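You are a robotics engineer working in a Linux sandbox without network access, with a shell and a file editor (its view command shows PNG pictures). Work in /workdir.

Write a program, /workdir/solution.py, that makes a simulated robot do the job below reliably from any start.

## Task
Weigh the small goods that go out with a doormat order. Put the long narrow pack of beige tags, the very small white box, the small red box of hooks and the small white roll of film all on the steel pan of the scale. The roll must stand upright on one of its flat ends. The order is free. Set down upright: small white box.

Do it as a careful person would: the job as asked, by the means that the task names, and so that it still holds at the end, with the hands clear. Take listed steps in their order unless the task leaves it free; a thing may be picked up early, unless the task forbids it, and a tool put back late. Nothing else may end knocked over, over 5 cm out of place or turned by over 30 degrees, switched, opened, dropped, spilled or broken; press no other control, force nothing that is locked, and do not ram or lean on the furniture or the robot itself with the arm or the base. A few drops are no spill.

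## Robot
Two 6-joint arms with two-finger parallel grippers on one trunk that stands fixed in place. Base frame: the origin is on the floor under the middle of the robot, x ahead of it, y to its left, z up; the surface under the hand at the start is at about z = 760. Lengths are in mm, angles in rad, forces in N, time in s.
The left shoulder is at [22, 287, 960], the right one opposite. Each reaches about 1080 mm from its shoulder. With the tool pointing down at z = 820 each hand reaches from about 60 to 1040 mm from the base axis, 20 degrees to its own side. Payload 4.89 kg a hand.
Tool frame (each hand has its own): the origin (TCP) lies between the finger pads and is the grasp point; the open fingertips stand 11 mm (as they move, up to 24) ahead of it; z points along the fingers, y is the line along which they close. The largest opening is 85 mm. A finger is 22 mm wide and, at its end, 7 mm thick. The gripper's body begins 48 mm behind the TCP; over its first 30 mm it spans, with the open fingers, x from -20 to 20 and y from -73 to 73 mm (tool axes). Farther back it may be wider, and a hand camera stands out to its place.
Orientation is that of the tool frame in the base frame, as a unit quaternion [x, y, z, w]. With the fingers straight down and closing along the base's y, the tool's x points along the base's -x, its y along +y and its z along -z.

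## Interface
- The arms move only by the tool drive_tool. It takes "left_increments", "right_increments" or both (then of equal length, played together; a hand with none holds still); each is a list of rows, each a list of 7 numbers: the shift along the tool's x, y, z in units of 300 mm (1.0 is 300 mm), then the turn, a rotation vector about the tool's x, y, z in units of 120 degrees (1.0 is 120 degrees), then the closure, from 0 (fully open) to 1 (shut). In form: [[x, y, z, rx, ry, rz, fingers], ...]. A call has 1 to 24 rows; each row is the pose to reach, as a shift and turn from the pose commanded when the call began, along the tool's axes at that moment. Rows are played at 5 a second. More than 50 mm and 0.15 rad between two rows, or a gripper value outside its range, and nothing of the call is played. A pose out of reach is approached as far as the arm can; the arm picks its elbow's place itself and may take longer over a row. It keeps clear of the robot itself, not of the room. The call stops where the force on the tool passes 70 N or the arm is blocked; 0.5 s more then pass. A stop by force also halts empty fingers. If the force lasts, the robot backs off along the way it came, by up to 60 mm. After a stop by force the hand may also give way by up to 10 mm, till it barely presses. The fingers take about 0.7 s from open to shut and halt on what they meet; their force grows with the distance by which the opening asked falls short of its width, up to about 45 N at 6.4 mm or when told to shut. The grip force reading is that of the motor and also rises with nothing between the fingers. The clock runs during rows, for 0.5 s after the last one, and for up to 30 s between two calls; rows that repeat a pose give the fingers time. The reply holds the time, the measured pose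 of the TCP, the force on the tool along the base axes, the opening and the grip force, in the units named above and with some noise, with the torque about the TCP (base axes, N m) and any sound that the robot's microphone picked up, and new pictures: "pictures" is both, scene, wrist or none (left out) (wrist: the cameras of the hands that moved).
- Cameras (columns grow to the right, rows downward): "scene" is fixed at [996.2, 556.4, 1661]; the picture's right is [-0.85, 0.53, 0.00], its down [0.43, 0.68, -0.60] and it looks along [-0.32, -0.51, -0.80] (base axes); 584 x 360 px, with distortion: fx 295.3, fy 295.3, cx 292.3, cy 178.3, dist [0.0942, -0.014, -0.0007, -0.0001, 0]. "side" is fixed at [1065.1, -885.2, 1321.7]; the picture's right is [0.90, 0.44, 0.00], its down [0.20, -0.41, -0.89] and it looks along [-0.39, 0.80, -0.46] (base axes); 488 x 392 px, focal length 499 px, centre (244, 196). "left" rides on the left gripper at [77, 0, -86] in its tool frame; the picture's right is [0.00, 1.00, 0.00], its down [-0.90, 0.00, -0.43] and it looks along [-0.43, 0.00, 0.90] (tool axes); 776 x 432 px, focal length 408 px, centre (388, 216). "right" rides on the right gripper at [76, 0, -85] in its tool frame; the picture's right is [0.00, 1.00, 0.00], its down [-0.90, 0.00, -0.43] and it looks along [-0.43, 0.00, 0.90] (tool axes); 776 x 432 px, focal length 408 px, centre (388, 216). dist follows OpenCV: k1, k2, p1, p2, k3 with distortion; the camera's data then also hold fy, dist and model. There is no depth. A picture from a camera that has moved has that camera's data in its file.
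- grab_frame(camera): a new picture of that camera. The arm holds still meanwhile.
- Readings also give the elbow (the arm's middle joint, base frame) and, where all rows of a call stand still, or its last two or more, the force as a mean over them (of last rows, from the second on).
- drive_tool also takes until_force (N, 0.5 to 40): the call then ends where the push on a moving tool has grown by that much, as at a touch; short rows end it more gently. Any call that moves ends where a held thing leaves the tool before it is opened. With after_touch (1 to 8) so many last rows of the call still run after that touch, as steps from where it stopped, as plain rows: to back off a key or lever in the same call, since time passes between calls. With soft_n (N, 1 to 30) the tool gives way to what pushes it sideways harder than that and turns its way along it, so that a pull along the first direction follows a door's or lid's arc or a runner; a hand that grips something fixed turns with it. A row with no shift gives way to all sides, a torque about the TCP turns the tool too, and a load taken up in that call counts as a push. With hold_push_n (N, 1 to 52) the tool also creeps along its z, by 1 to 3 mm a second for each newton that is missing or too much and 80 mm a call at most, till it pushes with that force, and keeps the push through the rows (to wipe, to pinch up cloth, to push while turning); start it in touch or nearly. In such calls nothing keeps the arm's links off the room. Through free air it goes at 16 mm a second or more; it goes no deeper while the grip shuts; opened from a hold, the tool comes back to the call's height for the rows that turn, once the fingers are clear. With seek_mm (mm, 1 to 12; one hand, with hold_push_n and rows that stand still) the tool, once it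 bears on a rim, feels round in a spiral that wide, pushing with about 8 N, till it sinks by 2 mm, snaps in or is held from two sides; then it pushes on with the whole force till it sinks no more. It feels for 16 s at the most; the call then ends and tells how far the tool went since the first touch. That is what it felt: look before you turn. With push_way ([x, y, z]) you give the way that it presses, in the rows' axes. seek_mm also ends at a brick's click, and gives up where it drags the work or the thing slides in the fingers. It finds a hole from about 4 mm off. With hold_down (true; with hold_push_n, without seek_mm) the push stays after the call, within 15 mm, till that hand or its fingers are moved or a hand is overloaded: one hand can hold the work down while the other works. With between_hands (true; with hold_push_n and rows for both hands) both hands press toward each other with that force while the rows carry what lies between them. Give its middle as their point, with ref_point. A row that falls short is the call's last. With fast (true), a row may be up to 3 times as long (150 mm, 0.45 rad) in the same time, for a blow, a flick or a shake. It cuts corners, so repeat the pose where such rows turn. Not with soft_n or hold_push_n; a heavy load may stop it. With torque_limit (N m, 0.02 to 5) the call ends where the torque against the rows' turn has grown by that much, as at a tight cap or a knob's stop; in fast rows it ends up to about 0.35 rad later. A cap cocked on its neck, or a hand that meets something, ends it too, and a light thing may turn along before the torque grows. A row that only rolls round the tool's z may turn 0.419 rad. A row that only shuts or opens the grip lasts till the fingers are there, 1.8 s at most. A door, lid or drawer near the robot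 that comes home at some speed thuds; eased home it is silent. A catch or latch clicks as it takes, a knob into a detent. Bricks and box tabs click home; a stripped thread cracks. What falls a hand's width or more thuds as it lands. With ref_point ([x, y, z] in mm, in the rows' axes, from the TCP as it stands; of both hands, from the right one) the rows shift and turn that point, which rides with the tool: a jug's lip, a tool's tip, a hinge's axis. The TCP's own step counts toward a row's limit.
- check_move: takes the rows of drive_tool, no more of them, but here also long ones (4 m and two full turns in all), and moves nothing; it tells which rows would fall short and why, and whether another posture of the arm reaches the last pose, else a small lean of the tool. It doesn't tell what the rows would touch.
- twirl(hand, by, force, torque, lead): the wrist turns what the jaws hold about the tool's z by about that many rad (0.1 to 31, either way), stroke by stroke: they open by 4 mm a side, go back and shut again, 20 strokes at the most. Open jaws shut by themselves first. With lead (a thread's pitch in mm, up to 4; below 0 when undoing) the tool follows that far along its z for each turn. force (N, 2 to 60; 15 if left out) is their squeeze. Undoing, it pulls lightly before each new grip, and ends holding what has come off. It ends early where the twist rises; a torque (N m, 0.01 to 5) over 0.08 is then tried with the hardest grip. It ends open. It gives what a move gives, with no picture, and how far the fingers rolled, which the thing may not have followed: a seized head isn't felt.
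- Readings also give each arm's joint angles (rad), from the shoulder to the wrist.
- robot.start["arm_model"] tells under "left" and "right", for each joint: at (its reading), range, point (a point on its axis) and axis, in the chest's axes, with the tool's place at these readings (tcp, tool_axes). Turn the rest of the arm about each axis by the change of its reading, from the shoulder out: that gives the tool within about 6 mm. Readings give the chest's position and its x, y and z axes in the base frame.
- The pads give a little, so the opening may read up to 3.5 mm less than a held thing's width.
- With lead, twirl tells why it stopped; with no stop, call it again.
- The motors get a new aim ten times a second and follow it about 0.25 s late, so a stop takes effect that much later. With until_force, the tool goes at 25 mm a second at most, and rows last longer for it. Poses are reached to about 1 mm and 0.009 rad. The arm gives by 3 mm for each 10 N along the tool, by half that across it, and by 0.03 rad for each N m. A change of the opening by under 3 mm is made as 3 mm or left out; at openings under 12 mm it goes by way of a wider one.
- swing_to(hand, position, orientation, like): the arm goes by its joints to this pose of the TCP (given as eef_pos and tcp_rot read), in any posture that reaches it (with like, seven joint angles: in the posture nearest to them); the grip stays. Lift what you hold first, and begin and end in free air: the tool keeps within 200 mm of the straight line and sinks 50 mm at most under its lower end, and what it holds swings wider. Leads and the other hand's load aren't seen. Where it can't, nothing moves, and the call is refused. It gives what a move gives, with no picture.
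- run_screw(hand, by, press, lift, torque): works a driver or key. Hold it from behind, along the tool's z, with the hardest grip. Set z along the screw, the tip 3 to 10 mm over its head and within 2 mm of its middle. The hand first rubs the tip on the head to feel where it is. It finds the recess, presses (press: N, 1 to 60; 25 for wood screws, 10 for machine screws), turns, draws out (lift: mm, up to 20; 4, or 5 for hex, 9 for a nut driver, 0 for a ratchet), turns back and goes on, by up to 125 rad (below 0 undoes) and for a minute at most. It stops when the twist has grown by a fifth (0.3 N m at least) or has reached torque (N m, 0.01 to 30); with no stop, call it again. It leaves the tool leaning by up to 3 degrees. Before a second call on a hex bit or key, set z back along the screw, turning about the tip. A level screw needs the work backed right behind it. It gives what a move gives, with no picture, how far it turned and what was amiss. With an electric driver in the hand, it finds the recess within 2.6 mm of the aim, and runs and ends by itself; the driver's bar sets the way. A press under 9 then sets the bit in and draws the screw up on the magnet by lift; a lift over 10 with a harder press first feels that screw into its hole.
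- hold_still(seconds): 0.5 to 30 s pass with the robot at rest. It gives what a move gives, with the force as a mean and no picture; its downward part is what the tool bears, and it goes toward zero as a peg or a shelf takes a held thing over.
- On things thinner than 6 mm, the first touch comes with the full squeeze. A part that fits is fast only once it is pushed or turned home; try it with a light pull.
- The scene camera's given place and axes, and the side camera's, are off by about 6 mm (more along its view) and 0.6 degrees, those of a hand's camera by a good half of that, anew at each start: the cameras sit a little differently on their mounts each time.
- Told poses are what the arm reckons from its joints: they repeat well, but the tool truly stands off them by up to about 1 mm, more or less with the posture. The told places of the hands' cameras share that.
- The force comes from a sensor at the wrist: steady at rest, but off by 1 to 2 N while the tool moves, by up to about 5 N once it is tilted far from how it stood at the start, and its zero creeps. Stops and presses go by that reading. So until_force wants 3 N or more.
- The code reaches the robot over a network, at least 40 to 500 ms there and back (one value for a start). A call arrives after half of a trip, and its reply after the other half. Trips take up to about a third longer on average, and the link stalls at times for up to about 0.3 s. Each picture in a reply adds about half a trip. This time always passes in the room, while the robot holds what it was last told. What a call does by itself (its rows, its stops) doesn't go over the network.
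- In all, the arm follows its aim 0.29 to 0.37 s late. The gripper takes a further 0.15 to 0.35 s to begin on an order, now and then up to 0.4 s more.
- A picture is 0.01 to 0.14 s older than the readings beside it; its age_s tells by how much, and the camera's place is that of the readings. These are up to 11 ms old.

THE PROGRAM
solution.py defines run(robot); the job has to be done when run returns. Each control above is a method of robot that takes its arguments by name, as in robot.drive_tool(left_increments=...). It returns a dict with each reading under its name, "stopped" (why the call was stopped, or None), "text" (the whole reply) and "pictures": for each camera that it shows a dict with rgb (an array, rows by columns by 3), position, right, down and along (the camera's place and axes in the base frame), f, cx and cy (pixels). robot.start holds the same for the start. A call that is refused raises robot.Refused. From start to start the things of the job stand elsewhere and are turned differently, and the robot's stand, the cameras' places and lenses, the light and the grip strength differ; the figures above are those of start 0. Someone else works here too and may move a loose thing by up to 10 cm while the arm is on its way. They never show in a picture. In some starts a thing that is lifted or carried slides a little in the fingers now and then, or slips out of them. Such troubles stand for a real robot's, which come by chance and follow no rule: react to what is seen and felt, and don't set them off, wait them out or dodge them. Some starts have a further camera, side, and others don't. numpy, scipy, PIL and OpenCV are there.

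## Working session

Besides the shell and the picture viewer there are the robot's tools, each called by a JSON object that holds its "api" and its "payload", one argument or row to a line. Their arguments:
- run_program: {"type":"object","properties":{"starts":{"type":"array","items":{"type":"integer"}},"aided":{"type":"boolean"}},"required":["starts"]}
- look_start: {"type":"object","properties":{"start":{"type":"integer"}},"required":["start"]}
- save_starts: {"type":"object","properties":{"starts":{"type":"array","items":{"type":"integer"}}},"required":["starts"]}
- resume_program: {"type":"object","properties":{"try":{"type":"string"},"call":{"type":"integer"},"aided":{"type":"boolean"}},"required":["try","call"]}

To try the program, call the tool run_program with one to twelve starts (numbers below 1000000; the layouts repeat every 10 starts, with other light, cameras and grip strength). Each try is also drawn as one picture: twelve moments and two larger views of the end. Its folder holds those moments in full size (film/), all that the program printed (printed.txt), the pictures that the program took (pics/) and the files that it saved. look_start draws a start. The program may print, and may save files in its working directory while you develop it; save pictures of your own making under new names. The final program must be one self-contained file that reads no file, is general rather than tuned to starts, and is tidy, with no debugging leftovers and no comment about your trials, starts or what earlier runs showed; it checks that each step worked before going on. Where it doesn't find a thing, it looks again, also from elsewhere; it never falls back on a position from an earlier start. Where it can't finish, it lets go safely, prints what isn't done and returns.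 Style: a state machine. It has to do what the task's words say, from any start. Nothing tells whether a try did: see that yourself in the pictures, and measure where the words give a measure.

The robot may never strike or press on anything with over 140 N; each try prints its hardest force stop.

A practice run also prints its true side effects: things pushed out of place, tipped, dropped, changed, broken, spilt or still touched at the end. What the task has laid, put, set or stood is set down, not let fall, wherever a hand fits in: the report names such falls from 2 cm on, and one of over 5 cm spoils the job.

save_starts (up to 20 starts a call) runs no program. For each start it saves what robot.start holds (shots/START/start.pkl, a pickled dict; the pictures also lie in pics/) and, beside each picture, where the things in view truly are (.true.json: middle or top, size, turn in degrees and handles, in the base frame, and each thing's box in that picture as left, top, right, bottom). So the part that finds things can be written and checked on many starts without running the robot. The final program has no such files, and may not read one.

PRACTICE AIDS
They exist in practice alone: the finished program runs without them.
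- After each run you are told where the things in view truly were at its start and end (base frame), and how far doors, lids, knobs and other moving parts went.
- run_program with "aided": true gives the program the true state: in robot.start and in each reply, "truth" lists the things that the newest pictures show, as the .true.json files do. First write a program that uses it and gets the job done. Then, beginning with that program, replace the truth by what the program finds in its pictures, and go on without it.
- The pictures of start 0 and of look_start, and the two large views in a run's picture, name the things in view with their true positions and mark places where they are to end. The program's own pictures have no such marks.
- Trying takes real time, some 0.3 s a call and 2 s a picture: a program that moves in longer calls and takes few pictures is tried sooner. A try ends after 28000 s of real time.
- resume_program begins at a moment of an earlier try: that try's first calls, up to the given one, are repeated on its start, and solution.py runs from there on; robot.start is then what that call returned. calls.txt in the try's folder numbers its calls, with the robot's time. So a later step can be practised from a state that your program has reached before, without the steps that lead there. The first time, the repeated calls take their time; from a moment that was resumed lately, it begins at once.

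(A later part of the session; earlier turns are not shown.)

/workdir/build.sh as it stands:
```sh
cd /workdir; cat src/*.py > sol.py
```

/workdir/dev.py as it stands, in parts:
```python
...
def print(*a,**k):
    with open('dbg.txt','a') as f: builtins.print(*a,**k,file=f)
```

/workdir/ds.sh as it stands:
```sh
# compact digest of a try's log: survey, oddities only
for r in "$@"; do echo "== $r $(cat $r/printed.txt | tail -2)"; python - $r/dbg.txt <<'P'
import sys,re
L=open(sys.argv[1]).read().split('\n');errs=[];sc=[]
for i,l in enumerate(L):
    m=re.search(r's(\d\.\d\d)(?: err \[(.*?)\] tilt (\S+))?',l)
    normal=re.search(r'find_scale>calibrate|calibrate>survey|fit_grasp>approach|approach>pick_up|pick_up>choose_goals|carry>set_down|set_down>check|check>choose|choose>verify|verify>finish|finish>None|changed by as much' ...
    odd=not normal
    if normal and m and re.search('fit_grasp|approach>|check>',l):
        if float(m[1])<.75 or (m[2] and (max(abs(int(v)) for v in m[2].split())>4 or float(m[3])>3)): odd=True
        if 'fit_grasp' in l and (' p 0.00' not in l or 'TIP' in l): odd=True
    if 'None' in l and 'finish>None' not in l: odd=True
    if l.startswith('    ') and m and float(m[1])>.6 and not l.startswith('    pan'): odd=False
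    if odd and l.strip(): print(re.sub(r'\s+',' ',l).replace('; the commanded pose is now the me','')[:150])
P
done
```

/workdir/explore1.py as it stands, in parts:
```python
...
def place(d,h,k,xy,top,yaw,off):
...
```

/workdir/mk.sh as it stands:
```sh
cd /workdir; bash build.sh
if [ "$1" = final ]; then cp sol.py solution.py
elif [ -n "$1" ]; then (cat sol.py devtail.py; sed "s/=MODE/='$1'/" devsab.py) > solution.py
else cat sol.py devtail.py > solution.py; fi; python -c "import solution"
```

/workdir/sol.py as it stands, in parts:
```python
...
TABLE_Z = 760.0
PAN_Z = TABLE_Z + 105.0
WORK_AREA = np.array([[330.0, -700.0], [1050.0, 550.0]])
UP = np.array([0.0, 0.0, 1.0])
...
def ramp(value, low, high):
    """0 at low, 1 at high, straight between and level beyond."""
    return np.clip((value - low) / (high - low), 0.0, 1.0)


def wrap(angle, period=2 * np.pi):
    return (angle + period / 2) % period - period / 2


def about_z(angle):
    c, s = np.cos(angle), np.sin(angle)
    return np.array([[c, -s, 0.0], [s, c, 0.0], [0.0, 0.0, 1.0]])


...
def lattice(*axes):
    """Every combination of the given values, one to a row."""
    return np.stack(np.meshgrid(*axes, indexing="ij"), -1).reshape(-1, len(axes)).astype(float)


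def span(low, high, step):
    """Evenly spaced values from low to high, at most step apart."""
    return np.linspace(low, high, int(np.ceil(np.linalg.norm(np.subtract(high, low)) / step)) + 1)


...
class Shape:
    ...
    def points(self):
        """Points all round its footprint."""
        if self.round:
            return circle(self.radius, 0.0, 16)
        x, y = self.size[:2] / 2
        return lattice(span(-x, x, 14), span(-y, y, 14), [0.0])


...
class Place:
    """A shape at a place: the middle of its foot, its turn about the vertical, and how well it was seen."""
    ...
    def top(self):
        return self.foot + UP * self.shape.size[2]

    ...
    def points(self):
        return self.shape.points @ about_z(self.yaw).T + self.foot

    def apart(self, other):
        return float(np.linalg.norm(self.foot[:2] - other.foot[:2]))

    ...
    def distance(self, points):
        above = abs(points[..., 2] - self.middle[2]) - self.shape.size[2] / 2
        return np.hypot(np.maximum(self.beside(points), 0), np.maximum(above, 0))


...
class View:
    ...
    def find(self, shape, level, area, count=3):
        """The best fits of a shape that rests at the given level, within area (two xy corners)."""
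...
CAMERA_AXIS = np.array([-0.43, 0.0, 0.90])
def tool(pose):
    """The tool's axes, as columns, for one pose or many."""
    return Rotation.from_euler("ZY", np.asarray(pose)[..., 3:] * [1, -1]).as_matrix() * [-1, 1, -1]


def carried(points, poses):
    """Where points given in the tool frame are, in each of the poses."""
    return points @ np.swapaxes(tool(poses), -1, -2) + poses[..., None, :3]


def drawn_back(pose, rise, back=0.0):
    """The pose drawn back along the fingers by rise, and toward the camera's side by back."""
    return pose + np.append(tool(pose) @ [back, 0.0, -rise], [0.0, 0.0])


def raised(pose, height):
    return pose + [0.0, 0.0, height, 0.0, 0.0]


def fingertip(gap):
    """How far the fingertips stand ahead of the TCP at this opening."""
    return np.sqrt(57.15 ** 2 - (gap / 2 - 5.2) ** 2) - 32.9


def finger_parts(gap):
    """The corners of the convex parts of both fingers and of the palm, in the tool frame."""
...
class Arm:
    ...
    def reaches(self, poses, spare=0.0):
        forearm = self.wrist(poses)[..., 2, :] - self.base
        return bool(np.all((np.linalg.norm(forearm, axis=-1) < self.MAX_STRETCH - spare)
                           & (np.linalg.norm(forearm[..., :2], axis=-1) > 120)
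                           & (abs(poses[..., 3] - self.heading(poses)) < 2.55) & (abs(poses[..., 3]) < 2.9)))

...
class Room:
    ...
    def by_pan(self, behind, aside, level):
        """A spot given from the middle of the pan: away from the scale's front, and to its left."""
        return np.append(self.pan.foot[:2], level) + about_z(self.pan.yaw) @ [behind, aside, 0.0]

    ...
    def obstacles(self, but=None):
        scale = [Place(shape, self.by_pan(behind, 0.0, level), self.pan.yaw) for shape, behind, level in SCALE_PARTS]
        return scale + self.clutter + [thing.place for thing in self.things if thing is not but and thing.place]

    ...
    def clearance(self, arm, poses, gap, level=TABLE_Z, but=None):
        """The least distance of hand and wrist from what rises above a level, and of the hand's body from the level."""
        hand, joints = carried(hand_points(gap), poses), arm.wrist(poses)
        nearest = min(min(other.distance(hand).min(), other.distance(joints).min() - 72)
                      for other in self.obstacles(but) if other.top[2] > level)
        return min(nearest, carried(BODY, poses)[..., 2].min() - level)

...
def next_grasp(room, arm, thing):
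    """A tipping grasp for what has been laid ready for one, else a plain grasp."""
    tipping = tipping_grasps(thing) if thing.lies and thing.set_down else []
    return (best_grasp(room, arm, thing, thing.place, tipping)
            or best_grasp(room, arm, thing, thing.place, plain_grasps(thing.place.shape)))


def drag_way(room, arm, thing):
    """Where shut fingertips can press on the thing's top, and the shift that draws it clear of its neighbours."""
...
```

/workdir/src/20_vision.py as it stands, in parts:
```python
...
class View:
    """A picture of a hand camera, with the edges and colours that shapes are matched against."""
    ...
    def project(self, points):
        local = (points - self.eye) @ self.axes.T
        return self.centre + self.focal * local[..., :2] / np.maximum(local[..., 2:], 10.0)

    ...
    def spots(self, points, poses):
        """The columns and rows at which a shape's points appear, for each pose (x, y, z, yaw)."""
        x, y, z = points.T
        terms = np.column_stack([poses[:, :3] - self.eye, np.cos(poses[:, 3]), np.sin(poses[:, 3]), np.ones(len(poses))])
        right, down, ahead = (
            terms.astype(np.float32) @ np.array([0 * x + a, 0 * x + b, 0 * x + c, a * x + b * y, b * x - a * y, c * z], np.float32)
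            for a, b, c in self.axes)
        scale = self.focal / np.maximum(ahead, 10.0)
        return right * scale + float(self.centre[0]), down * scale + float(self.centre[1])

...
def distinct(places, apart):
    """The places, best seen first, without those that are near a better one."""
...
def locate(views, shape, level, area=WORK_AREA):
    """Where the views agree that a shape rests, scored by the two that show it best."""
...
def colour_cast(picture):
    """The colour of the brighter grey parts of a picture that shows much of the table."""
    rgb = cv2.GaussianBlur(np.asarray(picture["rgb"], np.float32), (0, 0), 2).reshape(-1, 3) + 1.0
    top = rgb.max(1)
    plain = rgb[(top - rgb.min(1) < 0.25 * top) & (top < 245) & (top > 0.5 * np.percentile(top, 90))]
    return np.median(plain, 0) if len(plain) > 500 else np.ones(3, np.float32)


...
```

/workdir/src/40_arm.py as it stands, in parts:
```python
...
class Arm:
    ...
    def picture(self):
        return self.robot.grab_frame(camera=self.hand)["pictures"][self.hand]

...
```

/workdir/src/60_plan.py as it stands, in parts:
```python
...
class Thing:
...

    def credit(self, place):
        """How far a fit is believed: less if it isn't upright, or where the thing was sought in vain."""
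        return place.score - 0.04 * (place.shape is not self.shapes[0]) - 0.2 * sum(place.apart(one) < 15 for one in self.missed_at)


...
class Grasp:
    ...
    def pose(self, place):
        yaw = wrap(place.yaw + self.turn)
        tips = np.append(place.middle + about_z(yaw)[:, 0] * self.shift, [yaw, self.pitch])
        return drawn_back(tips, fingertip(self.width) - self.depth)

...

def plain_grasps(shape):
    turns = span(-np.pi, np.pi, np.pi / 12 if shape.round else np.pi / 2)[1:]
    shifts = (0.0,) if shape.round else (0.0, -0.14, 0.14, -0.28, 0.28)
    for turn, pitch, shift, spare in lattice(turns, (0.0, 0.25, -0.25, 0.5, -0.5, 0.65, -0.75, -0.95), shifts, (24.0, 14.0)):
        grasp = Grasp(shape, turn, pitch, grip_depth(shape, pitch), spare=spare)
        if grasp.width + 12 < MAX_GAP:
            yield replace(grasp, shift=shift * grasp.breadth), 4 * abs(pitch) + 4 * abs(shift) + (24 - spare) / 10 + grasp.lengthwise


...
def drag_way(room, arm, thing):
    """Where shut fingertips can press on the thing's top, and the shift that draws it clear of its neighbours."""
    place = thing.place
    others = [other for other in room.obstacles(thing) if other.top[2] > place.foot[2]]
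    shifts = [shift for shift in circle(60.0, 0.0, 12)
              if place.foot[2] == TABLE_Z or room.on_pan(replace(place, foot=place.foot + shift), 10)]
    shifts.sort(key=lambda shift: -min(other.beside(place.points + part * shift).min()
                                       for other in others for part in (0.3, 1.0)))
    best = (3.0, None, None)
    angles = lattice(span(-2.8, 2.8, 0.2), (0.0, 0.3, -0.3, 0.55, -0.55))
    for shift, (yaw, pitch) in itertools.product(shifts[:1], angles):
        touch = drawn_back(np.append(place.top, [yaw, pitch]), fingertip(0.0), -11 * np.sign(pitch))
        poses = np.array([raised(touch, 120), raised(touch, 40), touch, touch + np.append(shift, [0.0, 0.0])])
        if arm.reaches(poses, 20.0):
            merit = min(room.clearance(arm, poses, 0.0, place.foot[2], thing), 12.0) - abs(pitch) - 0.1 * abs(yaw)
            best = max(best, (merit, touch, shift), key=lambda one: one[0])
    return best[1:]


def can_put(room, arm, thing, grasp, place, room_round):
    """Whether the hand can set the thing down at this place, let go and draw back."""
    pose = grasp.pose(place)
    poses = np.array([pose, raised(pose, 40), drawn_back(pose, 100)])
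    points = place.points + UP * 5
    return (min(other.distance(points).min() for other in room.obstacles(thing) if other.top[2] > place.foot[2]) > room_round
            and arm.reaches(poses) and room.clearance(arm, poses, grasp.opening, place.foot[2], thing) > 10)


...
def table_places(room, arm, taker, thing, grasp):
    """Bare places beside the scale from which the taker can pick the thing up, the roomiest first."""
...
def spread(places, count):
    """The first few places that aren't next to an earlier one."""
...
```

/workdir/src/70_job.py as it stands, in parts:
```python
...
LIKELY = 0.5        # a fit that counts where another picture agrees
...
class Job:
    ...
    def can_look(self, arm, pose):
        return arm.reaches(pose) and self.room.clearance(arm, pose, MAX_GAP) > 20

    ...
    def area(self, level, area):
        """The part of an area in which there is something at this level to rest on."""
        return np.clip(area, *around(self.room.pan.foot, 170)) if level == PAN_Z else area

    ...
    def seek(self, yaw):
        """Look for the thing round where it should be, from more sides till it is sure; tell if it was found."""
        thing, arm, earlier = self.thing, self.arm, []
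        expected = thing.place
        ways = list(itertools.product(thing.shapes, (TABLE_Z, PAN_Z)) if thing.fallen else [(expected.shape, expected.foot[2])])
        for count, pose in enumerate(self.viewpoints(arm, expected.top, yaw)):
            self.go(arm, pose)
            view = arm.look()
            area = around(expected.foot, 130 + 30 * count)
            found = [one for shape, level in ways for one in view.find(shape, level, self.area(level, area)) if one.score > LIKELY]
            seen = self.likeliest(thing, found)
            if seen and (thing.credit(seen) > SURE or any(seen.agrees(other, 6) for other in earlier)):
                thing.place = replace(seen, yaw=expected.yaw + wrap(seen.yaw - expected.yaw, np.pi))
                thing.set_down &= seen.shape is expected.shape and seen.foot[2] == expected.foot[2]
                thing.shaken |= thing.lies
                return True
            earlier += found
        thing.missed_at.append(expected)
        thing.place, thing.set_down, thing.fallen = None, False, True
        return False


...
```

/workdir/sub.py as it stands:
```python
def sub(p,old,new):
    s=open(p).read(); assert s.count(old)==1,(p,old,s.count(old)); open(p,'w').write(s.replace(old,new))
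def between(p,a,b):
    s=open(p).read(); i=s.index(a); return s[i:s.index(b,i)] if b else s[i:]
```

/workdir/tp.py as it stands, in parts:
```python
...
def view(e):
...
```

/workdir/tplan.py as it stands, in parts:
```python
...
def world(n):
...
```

{"api": "run_program", "payload": {
  "starts": [1,4],
  "aided": true
}}

```text
start 1: the program ran to its end; ended at 1242 s after 436 calls; force stops 0; side effects: staple box was dropped, not set down; picture: runs/018_start1/film.png
truly, at the start (base frame, mm): white film roll middle [892.0, 198.0, 792.0], turned -176.0 degrees; parcel scale pan top [710.0, -450.0, 865.0], turned -90.0 degrees; pack of kraft tags middle [892.0, 268.0, 769.0], turned -92.0 degrees; small white box middle [756.0, -28.0, 773.0], turned -27.0 degrees; red box of hooks middle [589.0, -213.0, 772.0], turned 135.0 degrees; parcel scale tare button middle [546.0, -510.0, 824.0], slid to -0.0 (shut 0.0, open 2.0); black divider board middle [672.0, 197.0, 835.0], turned -111.0 degrees; amber parcel tape middle [518.0, 129.0, 782.0], turned -90.0 degrees; yellow parcel tape middle [536.0, 234.0, 784.0], turned -90.0 degrees; parcel scale middle [690.0, -450.0, 970.0], turned -90.0 degrees; mat grip pack middle [661.0, 146.0, 776.0], turned -93.0 degrees; mat grip pack middle [671.0, 190.0, 776.0], turned -93.0 degrees; mat grip pack middle [663.0, 101.0, 776.0], turned -93.0 degrees; black grip box middle [697.0, 167.0, 797.0], turned -93.0 degrees; mat grip pack middle [669.0, 145.0, 768.0], turned -93.0 degrees; mat grip pack middle [659.0, 101.0, 768.0], turned -93.0 degrees
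truly, at the end (base frame, mm): white film roll middle [671.0, -441.0, 896.0], turned -177.0 degrees; parcel scale pan top [710.0, -450.0, 865.0], turned -90.0 degrees; pack of kraft tags middle [711.0, -342.0, 873.0], turned -91.0 degrees; small white box middle [688.0, -272.0, 773.0], turned -39.0 degrees; red box of hooks middle [668.0, -551.0, 877.0], turned 179.0 degrees; parcel scale tare button middle [546.0, -510.0, 824.0], slid to -0.0 (shut 0.0, open 2.0)
truly, parts that move: parcel scale tare button slides from 0 (shut) to 2 (open) mm: -0 at the start, -0 to -0 on the way, -0 at the end; stapler arm turns from 0 (shut) to 9 (open) degrees: -0 at the start, -0 to -0 on the way, -0 at the end
Not done: small white box.

start 4: the program ran to its end; ended at 458 s after 166 calls; force stops 0; side effects: tag pack was dropped, not set down; picture: runs/018_start4/film.png
truly, at the start (base frame, mm): white film roll middle [878.0, 265.0, 792.0], turned -90.0 degrees; parcel scale pan top [710.0, -400.0, 865.0], turned -90.0 degrees; pack of kraft tags middle [892.0, 317.0, 769.0], turned -93.0 degrees; small white box middle [697.0, -123.0, 773.0], turned 55.0 degrees; red box of hooks middle [482.0, -153.0, 772.0], turned -29.0 degrees; parcel scale middle [690.0, -400.0, 970.0], turned -90.0 degrees; parcel scale tare button middle [546.0, -460.0, 824.0], slid to -0.0 (shut 0.0, open 2.0); white ballpoint pen middle [583.0, 341.0, 766.0], turned -93.0 degrees; yellow parcel tape middle [536.0, 284.0, 784.0], turned -90.0 degrees
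truly, at the end (base frame, mm): white film roll middle [669.0, -392.0, 896.0], turned -90.0 degrees; parcel scale pan top [710.0, -400.0, 865.0], turned -90.0 degrees; pack of kraft tags middle [670.0, -221.0, 768.0], turned -90.0 degrees; small white box middle [730.0, -432.0, 878.0], turned 90.0 degrees; red box of hooks middle [671.0, -502.0, 877.0], turned 0.0 degrees; parcel scale tare button middle [546.0, -460.0, 824.0], slid to -0.0 (shut 0.0, open 2.0)
truly, parts that move: parcel scale tare button slides from 0 (shut) to 2 (open) mm: -0 at the start, -0 to -0 on the way, -0 at the end; top drawer unit drawer slides from 0 (shut) to 455 (open) mm: 0 at the start, 0 to 0 on the way, 0 at the end; stapler arm turns from 0 (shut) to 9 (open) degrees: -0 at the start, -0 to -0 on the way, -0 at the end
Not done: pack of tags.
```

```bash
cd /workdir; cut -c1-200 runs/018_start1/dbg.txt | sed -n 9,110p
```

```text
    roll of film 58x58x62 [897 201 760] y0 s0.95
    pack of tags 165x26x16 [894 268 760] y-3 s0.78
    [array([ 5.4,  1.6, -5.4]), array([ 0.3, -0. ,  2.7])]
PLAN {'red': [], 'small': ['near'], 'roll': [], 'pack': [None, 'near']}
  80.9 #27 p12 fit_grasp>approach (0s) red 70x45x24 [ 588 -211  760] y-45 s1.00 err [-1  2  0] tilt 0 | right yaw -45 p 0.00 w 45 sh 0 op 69
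  86.1 #30 p13 approach>pick_up (1s) red 70x45x24 [ 588 -212  760] y-45 s1.00 err [-1  1  0] tilt 0
  94.7 #33 p13 pick_up>choose_goals (0s) gap 44.0
 105.2 #35 p13 carry>set_down (3s) to 70x45x24 [ 668 -551  865] y-1 s0.00
   stop#37 stopped in row 20 (right hand): the force on the tool changed by as much as was asked; the [ 668. -551.  890.] 44.0 [0.0, 0.1, 0.5]
 116.8 #40 p13 set_down>check (0s) 
 118.6 #42 p14 check>choose (1s) red 70x45x24 [ 667 -551  865] y-0 s0.99 err [-1  0  0] tilt 0
 124.4 #44 p15 fit_grasp>approach (0s) small 40x21x26 [756 -30 760] y64 s0.83 err [ 0 -2  0] tilt 1 | right yaw 64 p 0.00 w 21 sh 0 op 45
 130.1 #47 p16 approach>pick_up (1s) small 40x21x26 [756 -29 760] y63 s0.83 err [ 0 -1  0] tilt 1
 137.6 #50 p16 pick_up>choose_goals (0s) gap 21.1
SAB near small 105
 152.1 #56 p16 lost_hold>check (0s) 
 166.7 #62 p19 check>choose (10s) small 40x21x26 [ 681 -276  760] y52 s0.83 err [1 0 0] tilt 0
 181.1 #65 p20 fit_grasp>approach (0s) roll 58x58x62 [891 198 760] y0 s0.99 err [-1  0 -1] tilt 0 | left yaw 0 p 0.00 w 58 sh 0 op 82
 185.7 #68 p21 approach>pick_up (1s) roll 58x58x62 [891 198 760] y0 s0.99 err [-1  0 -1] tilt 0
 194.6 #71 p21 pick_up>choose_goals (0s) gap 57.3
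 207.8 #73 p21 carry>set_down (5s) to 58x58x62 [603 -90 760] y0 s0.00
   stop#75 stopped in row 19 (left hand): the force on the tool changed by as much as was asked; the  [603. -90. 802.] 57.3 [0.4, -0.3, 0.5]
 219.8 #78 p21 set_down>check (0s) 
 221.8 #80 p22 check>choose (1s) roll 58x58x62 [603 -90 760] y0 s0.90 err [0 0 0] tilt 0
 234.7 #83 p23 fit_grasp>approach (0s) roll 58x58x62 [601 -90 760] y0 s0.89 err [-2  0  0] tilt 0 | right yaw 0 p 0.00 w 58 sh 0 op 82
 239.3 #86 p24 approach>pick_up (1s) roll 58x58x62 [601 -90 760] y0 s0.89 err [-2  0  0] tilt 0
 248.2 #89 p24 pick_up>choose_goals (0s) gap 57.3
 258.0 #91 p24 carry>set_down (2s) to 58x58x62 [ 669 -441  865] y-1 s0.00
   stop#93 stopped in row 19 (right hand): the force on the tool changed by as much as was asked; the [ 669. -441.  907.] 57.3 [-0.3, 0.8, 0.1]
 269.0 #96 p24 set_down>check (0s) 
 271.0 #98 p25 check>choose (2s) roll 58x58x62 [ 670 -441  865] y0 s0.97 err [-1  0  0] tilt 0
 283.9 #101 p26 fit_grasp>approach (0s) pack 165x26x16 [892 268 760] y-2 s0.89 err [ 0  0 -1] tilt 1 | left yaw -2 p 0.00 w 26 sh 0 op 50
 289.5 #104 p27 approach>pick_up (1s) pack 165x26x16 [891 268 760] y-2 s0.89 err [-1  0 -1] tilt 1
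 296.9 #107 p27 pick_up>choose_goals (0s) gap 25.6
 313.2 #109 p27 carry>set_down (6s) to 165x26x16 [563 -70 760] y0 s0.00
   stop#111 stopped in row 19 (left hand): the force on the tool changed by as much as was asked; the  [563. -70. 787.] 25.6 [0.4, 0.1, 0.4]
 324.5 #114 p27 set_down>check (0s) 
 326.4 #116 p28 check>choose (2s) pack 165x26x16 [564 -69 760] y-0 s0.99 err [1 1 0] tilt 0
 340.2 #119 p29 fit_grasp>approach (0s) pack 165x26x16 [561 -70 760] y-1 s0.98 err [-2  0  0] tilt 0 | right yaw -1 p 0.00 w 26 sh 0 op 50
 346.0 #122 p30 approach>pick_up (1s) pack 165x26x16 [561 -70 760] y-0 s0.98 err [-2  0  0] tilt 0
 353.4 #125 p30 pick_up>choose_goals (0s) gap 25.6
SAB near pack 110
 366.0 #130 p30 lost_hold>check (0s) 
 388.5 #138 p34 check>choose (15s) pack 165x26x16 [ 670 -263  760] y-0 s0.65 err [  0   2 -25] tilt 20
 388.5 #138 p34 choose>drag_clear (3s) 
 438.4 #150 p40 drag_clear>choose (28s) 
 438.4 #150 p40 choose>survey (0s) 
 470.2 #164 p46 survey>choose (36s) pan 226x315x10 [ 709 -451  855] y-1 s0.00
    193x193x76 [700 168 760] y-3 s0.88
    101x101x46 [535 233 760] y0 s0.70
    101x101x46 [518 130 760] y0 s0.64
    red box of hooks 70x45x24 [ 667 -551  865] y-0 s0.99
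    small white box 40x21x26 [710 -31 760] y-3 s0.61
    roll of film 58x58x62 [ 670 -441  865] y0 s0.97
    pack of tags 165x26x16 [ 670 -263  760] y-0 s0.65
    [array([ 5.4,  1.6, -5.4]), array([ 0.3, -0. ,  2.7])]
 522.3 #172 p50 look_closer>read_label (12s) 
 537.4 #177 p52 read_label>fit_grasp (2s) upside [0. 0. 1.]
 537.4 #177 p52 fit_grasp>approach (0s) small 40x21x26 [713 -31 760] y-5 s0.62 err [ 33 245   0] tilt 0 | right yaw -5 p 0.00 w 21 sh 0 op 45
 555.1 #184 p53 approach>choose (1s) small 40x21x26 [713 -31 760] y-5 s0.62 err [ 33 245   0] tilt 0
 575.2 #192 p57 fit_grasp>approach (0s) small 40x21x26 [711 -31 760] y-2 s0.64 err [ 31 245   0] tilt 0 | right yaw -2 p 0.00 w 21 sh 0 op 45
 585.0 #196 p58 approach>pick_up (1s) small 40x21x26 [711 -31 760] y-2 s0.64 err [ 31 245   0] tilt 0
 598.0 #202 p58 pick_up>check (0s) gap 85.3
 616.9 #210 p62 check>choose (11s) small 40x21x26 [714 -32 760] y-5 s0.58 err [ 34 244   0] tilt 0
 639.1 #218 p66 fit_grasp>approach (0s) small 40x21x26 [712 -31 760] y-2 s0.63 err [ 32 245   0] tilt 0 | right yaw -2 p 0.00 w 21 sh 0 op 45
 648.7 #222 p67 approach>pick_up (1s) small 40x21x26 [712 -31 760] y-2 s0.63 err [ 32 245   0] tilt 0
 662.5 #228 p67 pick_up>check (0s) gap 84.8
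 681.1 #236 p71 check>choose (11s) small 40x21x26 [714 -32 760] y-1 s0.62 err [ 34 244   0] tilt 0
 702.7 #244 p75 fit_grasp>approach (0s) small 40x21x26 [712 -32 760] y-2 s0.58 err [ 32 244   0] tilt 0 | right yaw -2 p 0.00 w 21 sh 0 op 45
 712.2 #248 p76 approach>pick_up (1s) small 40x21x26 [712 -32 760] y-2 s0.58 err [ 32 244   0] tilt 0
 725.6 #254 p76 pick_up>check (0s) gap 85.3
 744.5 #262 p80 check>choose (10s) small 40x21x26 [713 -31 760] y-2 s0.59 err [ 33 245   0] tilt 0
 765.5 #270 p84 fit_grasp>approach (0s) small 40x21x26 [712 -32 760] y-3 s0.59 err [ 32 244   0] tilt 0 | right yaw -3 p 0.00 w 21 sh 0 op 45
 774.9 #274 p85 approach>pick_up (1s) small 40x21x26 [712 -32 760] y-3 s0.59 err [ 32 244   0] tilt 0
 788.3 #280 p85 pick_up>check (0s) gap 84.8
 805.5 #288 p89 check>choose (9s) small 40x21x26 [715 -31 760] y-3 s0.58 err [ 35 245   0] tilt 0
 827.7 #296 p93 fit_grasp>approach (0s) small 40x21x26 [714 -31 760] y-1 s0.62 err [ 34 245   0] tilt 0 | right yaw -1 p 0.00 w 21 sh 0 op 45
 837.1 #300 p94 approach>pick_up (1s) small 40x21x26 [714 -31 760] y-1 s0.62 err [ 34 245   0] tilt 0
 850.1 #306 p94 pick_up>check (0s) gap 84.8
 868.6 #314 p98 check>choose (10s) small 40x21x26 [714 -32 760] y-1 s0.61 err [ 34 244   0] tilt 0
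 890.8 #322 p102 fit_grasp>approach (0s) small 40x21x26 [714 -32 760] y-5 s0.59 err [ 34 244   0] tilt 0 | right yaw -5 p 0.00 w 21 sh 0 op 45
 899.7 #326 p103 approach>pick_up (1s) small 40x21x26 [714 -32 760] y-5 s0.59 err [ 34 244   0] tilt 0
 913.1 #332 p103 pick_up>check (0s) gap 85.3
 947.4 #344 p109 check>choose (16s) small None
 947.4 #344 p109 choose>survey (0s) 
 977.4 #358 p115 survey>choose (29s) pan 226x315x10 [ 709 -451  855] y-1 s0.00
    193x193x76 [700 168 760] y-3 s0.88
    101x101x46 [535 233 760] y0 s0.70
    101x101x46 [518 130 760] y0 s0.64
    red box of hooks 70x45x24 [ 667 -551  865] y-0 s0.99
    small white box 40x21x26 [714 -48 760] y2 s0.48
    roll of film 58x58x62 [ 670 -441  865] y0 s0.97
    pack of tags 165x26x16 [ 670 -263  760] y-0 s0.65
    [array([ 5.4,  1.6, -5.4]), array([ 0.3, -0. ,  2.7])]
 977.4 #358 p115 choose>drag_clear (1s) 
   stop#368 stopped in row 3 (right hand): the force on the tool changed by as much as was asked; the  [ 671. -265.  828.] 0.0 [-1.8, 0.6, 4.3]
1047.0 #371 p118 drag_clear>check (14s) 
1067.8 #379 p122 check>choose (13s) pack None
1067.8 #379 p122 choose>survey (0s) 
1097.3 #393 p128 survey>choose (26s) pan 226x315x10 [ 709 -451  855] y-1 s0.00
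    193x193x76 [700 168 760] y-3 s0.88
    101x101x46 [535 233 760] y0 s0.70
```

```bash
cd /workdir; grep -n -A30 "SAB near pack" runs/018_start4/dbg.txt | cut -c1-200
```

```text
59:SAB near pack 110
60- 386.1 #147 p33 lost_hold>check (0s) 
61- 388.0 #149 p34 check>choose (5s) pack 165x26x16 [ 670 -220  760] y-0 s0.95 err [0 1 0] tilt 0
62- 388.0 #149 p34 choose>drag_clear (1s) 
63- 394.9 #151 p35 drag_clear>choose (4s) 
64- 394.9 #151 p35 choose>drag_clear (1s) 
65- 401.6 #153 p36 drag_clear>choose (4s) 
66- 401.6 #153 p36 choose>drag_clear (1s) 
67- 408.3 #155 p37 drag_clear>choose (6s) 
68- 408.3 #155 p37 choose>drag_clear (1s) 
69- 416.3 #157 p38 drag_clear>choose (5s) 
70- 416.3 #157 p38 choose>drag_clear (1s) 
71- 424.0 #159 p39 drag_clear>choose (7s) 
72- 424.0 #159 p39 choose>drag_clear (1s) 
73- 434.1 #161 p40 drag_clear>choose (7s) 
74- 434.1 #161 p40 choose>drag_clear (1s) 
75- 444.3 #163 p41 drag_clear>choose (6s) 
76- 444.3 #163 p41 choose>verify (0s) 
77- 453.2 #165 p42 verify>finish (2s) 
78- 457.7 #166 p42 finish>None (0s) 
```

```bash
cd /workdir; python - <<'E'
from sub import *
sub('src/60_plan.py','''    angles = lattice(span(-2.8, 2.8, 0.2), (0.0, 0.3, -0.3, 0.55, -0.55))
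    for shift, (yaw, pitch) in itertools.product(shifts[:1], angles):
        touch = drawn_back(np.append(place.top, [yaw, pitch]), fingertip(0.0), -11 * np.sign(pitch))
        poses = np.array([raised(touch, 120), raised(touch, 40), touch, touch + np.append(shift, [0.0, 0.0])])
        if arm.reaches(poses, 20.0):
            merit = min(room.clearance(arm, poses, 0.0, place.foot[2], thing), 12.0) - abs(pitch) - 0.1 * abs(yaw)
            best = max(best, (merit, touch, shift), key=lambda one: one[0])
''','''    options = lattice(place.yaw + span(-np.pi, np.pi, np.pi / 4)[1:], (0.0, 0.3, -0.3), (0.0, 0.08, 0.16))
    for shift, (yaw, pitch, ahead) in itertools.product(shifts[:1], options):
        touch = drawn_back(np.append(place.top + ahead * shift, [wrap(yaw), pitch]), fingertip(0.0), -11 * np.sign(pitch))
        poses = np.array([raised(touch, 120), raised(touch, 40), touch, touch + np.append(shift, [0.0, 0.0])])
        if arm.reaches(poses, 20.0) and not (pitch and ahead):
            free = room.clearance(arm, poses, 0.0, place.foot[2], thing)
            best = max(best, (min(free, 8.0) - abs(pitch) - 5 * ahead, touch, shift), key=lambda one: one[0])
''')
sub('src/60_plan.py','best = (3.0, None, None)','best = (2.0, None, None)')
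sub('src/70_job.py','''            found = [one for shape, level in ways for one in view.find(shape, level, self.area(level, area)) if one.score > LIKELY]
''','''            found = [one for shape, level in ways for one in view.find(shape, level, self.area(level, area))
                     if one.score > LIKELY and thing.credit(one) > LIKELY - 0.05]
''')
E
bash build.sh; cat tnear.py
```

```text
from tplan import *
rng=np.random.default_rng(1)
for k in(0,1,2,3):
  out=[]
  for gap in(3,8,15,25):
    ok=0;P=[]
    for i in range(16):
        J=world(int(rng.integers(10)));R=J.room;t=J.things[k]
        for o in J.things:
            if o is not t: o.place=None
        pl=Place(t.shapes[0],R.by_pan(rng.uniform(-160,100),300,760),rng.uniform(0,np.pi)*(k!=2))
        pl.foot[1]-=pl.points[:,1].min()-(R.pan.foot[1]+160+gap);t.place=pl
        g=next_grasp(R,J.weigher,t) or next_grasp(R,J.arms['left'],t);ok+=g is not None
        if not g: P.append(int(np.degrees(pl.yaw)))
    out.append((gap,ok,P))
  print(t.name,out,flush=True)
```

```bash
cd /workdir; cat > tnear2.py <<'E'
from tplan import *
rng=np.random.default_rng(1)
for k in(0,1,2,3):
  out=[]
  for gap in(1,4,8,15):
    ok=dr=0;P=[]
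    for i in range(10):
        J=world(int(rng.integers(10)));R=J.room;t=J.things[k]
        for o in J.things:
            if o is not t: o.place=None
        pl=Place(t.shapes[0],R.by_pan(rng.uniform(-160,100),300,760),rng.uniform(0,np.pi)*(k!=2)*(i>2))
        pl.foot[1]-=pl.points[:,1].min()-(R.pan.foot[1]+160+gap);t.place=pl
        g=next_grasp(R,J.weigher,t) or next_grasp(R,J.arms['left'],t);ok+=g is not None
        if not g:
            d=drag_way(R,J.weigher,t)[0]; dr+=d is not None
            if d is None: P.append(int(np.degrees(pl.yaw)))
    out.append((gap,ok,dr,P))
  print(t.name,out,flush=True)
E
timeout 560 python tnear2.py
```

```text
red box of hooks [(1, 10, 0, []), (4, 10, 0, []), (8, 10, 0, []), (15, 10, 0, [])]
small white box [(1, 9, 1, []), (4, 8, 2, []), (8, 10, 0, []), (15, 10, 0, [])]
roll of film [(1, 10, 0, []), (4, 10, 0, []), (8, 10, 0, []), (15, 10, 0, [])]
pack of tags [(1, 4, 6, []), (4, 6, 4, []), (8, 5, 5, []), (15, 7, 3, [])]
```

```bash
cd /workdir; bash mk.sh near; awk 'length>120{print FILENAME":"FNR": "length}' src/*.py | wc -l; python -m pyflakes sol.py 2>&1 | head
```

```text
23
python3.13: No module named pyflakes
```

{"api": "run_program", "payload": {
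  "starts": [4],
  "aided": true
}}

```text
start 4: the program ran to its end; ended at 446 s after 179 calls; force stops 0; side effects: none; picture: runs/019_start4/film.png
truly, at the start (base frame, mm): white film roll middle [878.0, 265.0, 792.0], turned -90.0 degrees; parcel scale pan top [710.0, -400.0, 865.0], turned -90.0 degrees; pack of kraft tags middle [892.0, 317.0, 769.0], turned -93.0 degrees; small white box middle [697.0, -123.0, 773.0], turned 55.0 degrees; red box of hooks middle [482.0, -153.0, 772.0], turned -29.0 degrees; parcel scale middle [690.0, -400.0, 970.0], turned -90.0 degrees; parcel scale tare button middle [546.0, -460.0, 824.0], slid to -0.0 (shut 0.0, open 2.0); white ballpoint pen middle [583.0, 341.0, 766.0], turned -93.0 degrees; yellow parcel tape middle [536.0, 284.0, 784.0], turned -90.0 degrees
truly, at the end (base frame, mm): white film roll middle [670.0, -392.0, 896.0], turned -90.0 degrees; parcel scale pan top [710.0, -400.0, 865.0], turned -90.0 degrees; pack of kraft tags middle [710.0, -292.0, 873.0], turned -90.0 degrees; small white box middle [731.0, -432.0, 878.0], turned 90.0 degrees; red box of hooks middle [669.0, -501.0, 877.0], turned -1.0 degrees; parcel scale tare button middle [546.0, -460.0, 824.0], slid to -0.0 (shut 0.0, open 2.0)
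truly, parts that move: parcel scale tare button slides from 0 (shut) to 2 (open) mm: -0 at the start, -0 to -0 on the way, -0 at the end; top drawer unit drawer slides from 0 (shut) to 455 (open) mm: 0 at the start, 0 to 0 on the way, 0 at the end; stapler arm turns from 0 (shut) to 9 (open) degrees: -0 at the start, -0 to -0 on the way, -0 at the end
All four things are on the pan.
```

```bash
cd /workdir; bash ds.sh runs/019_start4; awk 'length>120{print FILENAME":"FNR": "$0}' src/*.py
```

```text
== runs/019_start4 All four things are on the pan.
 43.4 #25 p11 survey>choose (27s) pan 226x315x10 [ 709 -402 855] y-1 s0.00
 101x101x46 [536 284 760] y0 s0.60
 [array([-1.7, -0.7, -0.1]), array([ 3.3, 0.7, -5.1])]
PLAN {'red': [], 'small': ['near'], 'roll': [], 'pack': [None, 'near']}
SAB near small 100
 139.0 #55 p16 lost_hold>check (0s) 
 146.7 #59 p18 look_closer>read_label (3s) 
 160.7 #64 p20 read_label>fit_grasp (1s) upside [0. 0. 1.]
 160.7 #64 p20 fit_grasp>approach (1s) small 40x21x26 [ 672 -211 760] y-47 s0.88 err [-1 2 0] tilt 0 | right yaw -47 p 0.65 w 21 sh -11 op 45
SAB near pack 110
 368.4 #147 p33 lost_hold>check (0s) 
 370.2 #149 p34 choose>drag_clear (1s) 
 399.1 #158 p35 drag_clear>check (4s) 
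src/20_vision.py:83:         beige = ramp(warmth + 0.025 * burnt, 0.03, 0.09) * ramp(warmth, 0.6, 0.45) * ramp(hue, 0.08, 0.2) * ramp(hue, 1.15, 0.95)
src/20_vision.py:99:         terms = np.column_stack([poses[:, :3] - self.eye, np.cos(poses[:, 3]), np.sin(poses[:, 3]), np.ones(len(poses))])
src/20_vision.py:101:             terms.astype(np.float32) @ np.array([0 * x + a, 0 * x + b, 0 * x + c, a * x + b * y, b * x - a * y, c * z], np.float32)
src/20_vision.py:126:         layer = np.rint(np.arctan2(dv, du) * (self.DIRECTIONS / np.pi)).astype(np.int32) % self.DIRECTIONS * self.open.size
src/20_vision.py:134:         weight = visible[:, used] * np.minimum(length / 8, np.sqrt(length / 8)) * (0.4 + 0.6 * middles[used, 2] / shape.size[2])
src/20_vision.py:193:         return [replace(one, foot=np.append(one.foot[:2], level)) for one in distinct(found, 0.8 * shape.size[1])[:count]]
src/20_vision.py:199:         face = lattice(span(15, -15, 0.5), span(-12.5, 12.5, 0.5)) @ [up, np.cross(up, outward)] + outward * fit.shape.size / 2
src/20_vision.py:202:         patch, label = (cv2.GaussianBlur(one, (0, 0), 0.5) - cv2.GaussianBlur(one, (0, 0), 2.5) for one in (patch, label))
src/20_vision.py:203:         right, wrong = (cv2.matchTemplate(patch, one, cv2.TM_CCOEFF_NORMED).max() for one in (label, cv2.flip(label, -1)))
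src/40_arm.py:80:         rows = np.hypot(np.linalg.norm(steps[:, :3], axis=1) / pace, np.linalg.norm(steps[:, 3:], axis=1) / self.TURN_PACE)
src/40_arm.py:106:         return View(picture, picture["position"] + self.turn @ self.offset, colour_cast(picture) if self.cast is None else self.cast,
src/60_plan.py:28:         return place.score - 0.04 * (place.shape is not self.shapes[0]) - 0.2 * sum(place.apart(one) < 15 for one in self.missed_at)
src/60_plan.py:72:         return np.array([drawn_back(pose, 125, 15), drawn_back(pose, self.lift + 15, 12), drawn_back(pose, self.lift + 5), pose])
src/60_plan.py:101:     for turn, pitch, shift, spare in lattice(turns, (0.0, 0.25, -0.25, 0.5, -0.5, 0.65, -0.75, -0.95), shifts, (24.0, 14.0)):
src/60_plan.py:104:             yield replace(grasp, shift=shift * grasp.breadth), 4 * abs(pitch) + 4 * abs(shift) + (24 - spare) / 10 + grasp.lengthwise
src/60_plan.py:152:         touch = drawn_back(np.append(place.top + ahead * shift, [wrap(yaw), pitch]), fingertip(0.0), -11 * np.sign(pitch))
src/60_plan.py:165:     return (min(other.distance(points).min() for other in room.obstacles(thing) if other.top[2] > place.foot[2]) > room_round
src/60_plan.py:187:         ranked.append((crowding + 1000 * litter + 0.25 * place.apart(thing.place) + 25 * abs(wrap(yaw - arm.pose[3])), place))
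src/70_job.py:87:                 ways = itertools.product(thing.shapes, (TABLE_Z, PAN_Z)) if thing.fallen else [(thing.shapes[0], TABLE_Z)]
src/70_job.py:88:                 found = [one for shape, level in ways for one in locate(views, shape, level, self.area(level, WORK_AREA))]
src/70_job.py:211:         self.goals = itertools.chain([thing.place], spread(table_places(self.room, self.arm, self.weigher, thing, self.grasp), 2))
src/70_job.py:342:         return next((pose for pose in poses if tool(pose) @ CAMERA_AXIS @ normal < -0.25 and self.can_look(self.arm, pose)), None)
src/70_job.py:360:         ways = list(itertools.product(thing.shapes, (TABLE_Z, PAN_Z)) if thing.fallen else [(expected.shape, expected.foot[2])])
```

```bash
cd /workdir; python - <<'E'
from sub import *
V='src/20_vision.py'
sub(V,'''        beige = ramp(warmth + 0.025 * burnt, 0.03, 0.09) * ramp(warmth, 0.6, 0.45) * ramp(hue, 0.08, 0.2) * ramp(hue, 1.15, 0.95)
''','''        beige = (ramp(warmth + 0.025 * burnt, 0.03, 0.09) * ramp(warmth, 0.6, 0.45)
                 * ramp(hue, 0.08, 0.2) * ramp(hue, 1.15, 0.95))
''')
sub(V,'''        x, y, z = points.T
        terms = np.column_stack([poses[:, :3] - self.eye, np.cos(poses[:, 3]), np.sin(poses[:, 3]), np.ones(len(poses))])
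        right, down, ahead = (
            terms.astype(np.float32) @ np.array([0 * x + a, 0 * x + b, 0 * x + c, a * x + b * y, b * x - a * y, c * z], np.float32)
            for a, b, c in self.axes)
''','''        x, y, z = points.T
        one, yaws = np.ones(len(points)), poses[:, 3]
        terms = np.float32(np.column_stack([poses[:, :3] - self.eye, np.cos(yaws), np.sin(yaws), np.ones(len(poses))]))
        right, down, ahead = (terms @ np.float32([a * one, b * one, c * one, a * x + b * y, b * x - a * y, c * z])
                              for a, b, c in self.axes)
''')
sub(V,'''        layer = np.rint(np.arctan2(dv, du) * (self.DIRECTIONS / np.pi)).astype(np.int32) % self.DIRECTIONS * self.open.size
''','''        direction = np.rint(np.arctan2(dv, du) * (self.DIRECTIONS / np.pi)).astype(np.int32) % self.DIRECTIONS
        layer = direction * self.open.size
''')
sub(V,'''        weight = visible[:, used] * np.minimum(length / 8, np.sqrt(length / 8)) * (0.4 + 0.6 * middles[used, 2] / shape.size[2])
''','''        height = middles[used, 2] / shape.size[2]
        weight = visible[:, used] * np.minimum(length / 8, np.sqrt(length / 8)) * (0.4 + 0.6 * height)
''')
sub(V,'''        return [replace(one, foot=np.append(one.foot[:2], level)) for one in distinct(found, 0.8 * shape.size[1])[:count]]
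''','''        found = distinct(found, 0.8 * shape.size[1])[:count]
        return [replace(one, foot=np.append(one.foot[:2], level)) for one in found]
''')
sub(V,'''        face = lattice(span(15, -15, 0.5), span(-12.5, 12.5, 0.5)) @ [up, np.cross(up, outward)] + outward * fit.shape.size / 2
        at = self.project(face @ about_z(fit.yaw).T + fit.middle) - 0.5
''','''        face = lattice(span(15, -15, 0.5), span(-12.5, 12.5, 0.5)) @ [up, np.cross(up, outward)]
        at = self.project((face + outward * fit.shape.size / 2) @ about_z(fit.yaw).T + fit.middle) - 0.5
''')
sub(V,'''        patch, label = (cv2.GaussianBlur(one, (0, 0), 0.5) - cv2.GaussianBlur(one, (0, 0), 2.5) for one in (patch, label))
        right, wrong = (cv2.matchTemplate(patch, one, cv2.TM_CCOEFF_NORMED).max() for one in (label, cv2.flip(label, -1)))
''','''        patch, label = (cv2.GaussianBlur(one, (0, 0), 0.5) - cv2.GaussianBlur(one, (0, 0), 2.5)
                        for one in (patch, label))
        right, wrong = (cv2.matchTemplate(patch, one, cv2.TM_CCOEFF_NORMED).max()
                        for one in (label, cv2.flip(label, -1)))
''')
A='src/40_arm.py'
sub(A,'''        rows = np.hypot(np.linalg.norm(steps[:, :3], axis=1) / pace, np.linalg.norm(steps[:, 3:], axis=1) / self.TURN_PACE)
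''','''        rows = np.linalg.norm(steps / [pace, pace, pace, self.TURN_PACE, self.TURN_PACE], axis=1)
''')
sub(A,'''        return View(picture, picture["position"] + self.turn @ self.offset, colour_cast(picture) if self.cast is None else self.cast,
                    [carried(part, self.pose) for part in finger_parts(self.gap)])
''','''        cast = colour_cast(picture) if self.cast is None else self.cast
        fingers = [carried(part, self.pose) for part in finger_parts(self.gap)]
        return View(picture, picture["position"] + self.turn @ self.offset, cast, fingers)
''')
P='src/60_plan.py'
sub(P,'''        return place.score - 0.04 * (place.shape is not self.shapes[0]) - 0.2 * sum(place.apart(one) < 15 for one in self.missed_at)
''','''        misses = sum(place.apart(one) < 15 for one in self.missed_at)
        return place.score - 0.04 * (place.shape is not self.shapes[0]) - 0.2 * misses
''')
sub(P,'''        return np.array([drawn_back(pose, 125, 15), drawn_back(pose, self.lift + 15, 12), drawn_back(pose, self.lift + 5), pose])
''','''        stops = ((125, 15), (self.lift + 15, 12), (self.lift + 5, 0), (0, 0))
        return np.array([drawn_back(pose, rise, back) for rise, back in stops])
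''')
sub(P,'''    for turn, pitch, shift, spare in lattice(turns, (0.0, 0.25, -0.25, 0.5, -0.5, 0.65, -0.75, -0.95), shifts, (24.0, 14.0)):
''','''    pitches = (0.0, 0.25, -0.25, 0.5, -0.5, 0.65, -0.75, -0.95)
    for turn, pitch, shift, spare in lattice(turns, pitches, shifts, (24.0, 14.0)):
''')
sub(P,'''            yield replace(grasp, shift=shift * grasp.breadth), 4 * abs(pitch) + 4 * abs(shift) + (24 - spare) / 10 + grasp.lengthwise
''','''            cost = 4 * abs(pitch) + 4 * abs(shift) + (24 - spare) / 10 + grasp.lengthwise
            yield replace(grasp, shift=shift * grasp.breadth), cost
''')
sub(P,'''def plain_grasps(shape):
''','''def plain_grasps(shape):
    """Every way to hold a shape between two upright sides, each with a cost for how awkward it is."""
''')
sub(P,'''        touch = drawn_back(np.append(place.top + ahead * shift, [wrap(yaw), pitch]), fingertip(0.0), -11 * np.sign(pitch))
''','''        tips = np.append(place.top + ahead * shift, [wrap(yaw), pitch])
        touch = drawn_back(tips, fingertip(0.0), -11 * np.sign(pitch))
''')
sub(P,'''    points = place.points + UP * 5
    return (min(other.distance(points).min() for other in room.obstacles(thing) if other.top[2] > place.foot[2]) > room_round
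''','''    others = [other for other in room.obstacles(thing) if other.top[2] > place.foot[2]]
    return (min(other.distance(place.points + UP * 5).min() for other in others) > room_round
''')
sub(P,'''        ranked.append((crowding + 1000 * litter + 0.25 * place.apart(thing.place) + 25 * abs(wrap(yaw - arm.pose[3])), place))
''','''        travel = 0.25 * place.apart(thing.place) + 25 * abs(wrap(yaw - arm.pose[3]))
        ranked.append((crowding + 1000 * litter + travel, place))
''')
J='src/70_job.py'
sub(J,'''                ways = itertools.product(thing.shapes, (TABLE_Z, PAN_Z)) if thing.fallen else [(thing.shapes[0], TABLE_Z)]
                found = [one for shape, level in ways for one in locate(views, shape, level, self.area(level, WORK_AREA))]
''','''                found = [one for shape, level in thing.ways_to_rest()
                         for one in locate(views, shape, level, self.area(level, WORK_AREA))]
''')
sub(J,'''        ways = list(itertools.product(thing.shapes, (TABLE_Z, PAN_Z)) if thing.fallen else [(expected.shape, expected.foot[2])])
''','')
sub(J,'''            found = [one for shape, level in ways for one in view.find(shape, level, self.area(level, area))
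''','''            found = [one for shape, level in thing.ways_to_rest()
                     for one in view.find(shape, level, self.area(level, area))
''')
sub(P,'''    def credit(self, place):
''','''    def ways_to_rest(self):
        """The (shape, level) pairs to look for."""
        if self.fallen:
            return list(itertools.product(self.shapes, (TABLE_Z, PAN_Z)))
        return [(self.place.shape, self.place.foot[2]) if self.place else (self.shapes[0], TABLE_Z)]

    def credit(self, place):
''')
sub(J,'''        self.goals = itertools.chain([thing.place], spread(table_places(self.room, self.arm, self.weigher, thing, self.grasp), 2))
''','''        on_table = table_places(self.room, self.arm, self.weigher, thing, self.grasp)
        self.goals = itertools.chain([thing.place], spread(on_table, 2))
''')
sub(J,'''        return next((pose for pose in poses if tool(pose) @ CAMERA_AXIS @ normal < -0.25 and self.can_look(self.arm, pose)), None)
''','''        poses = [pose for pose in poses if tool(pose) @ CAMERA_AXIS @ normal < -0.25]
        return next((pose for pose in poses if self.can_look(self.arm, pose)), None)
''')
E
awk 'length>120{print FILENAME":"FNR": "$0}' src/*.py; bash mk.sh
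```

```text
(no output)
```

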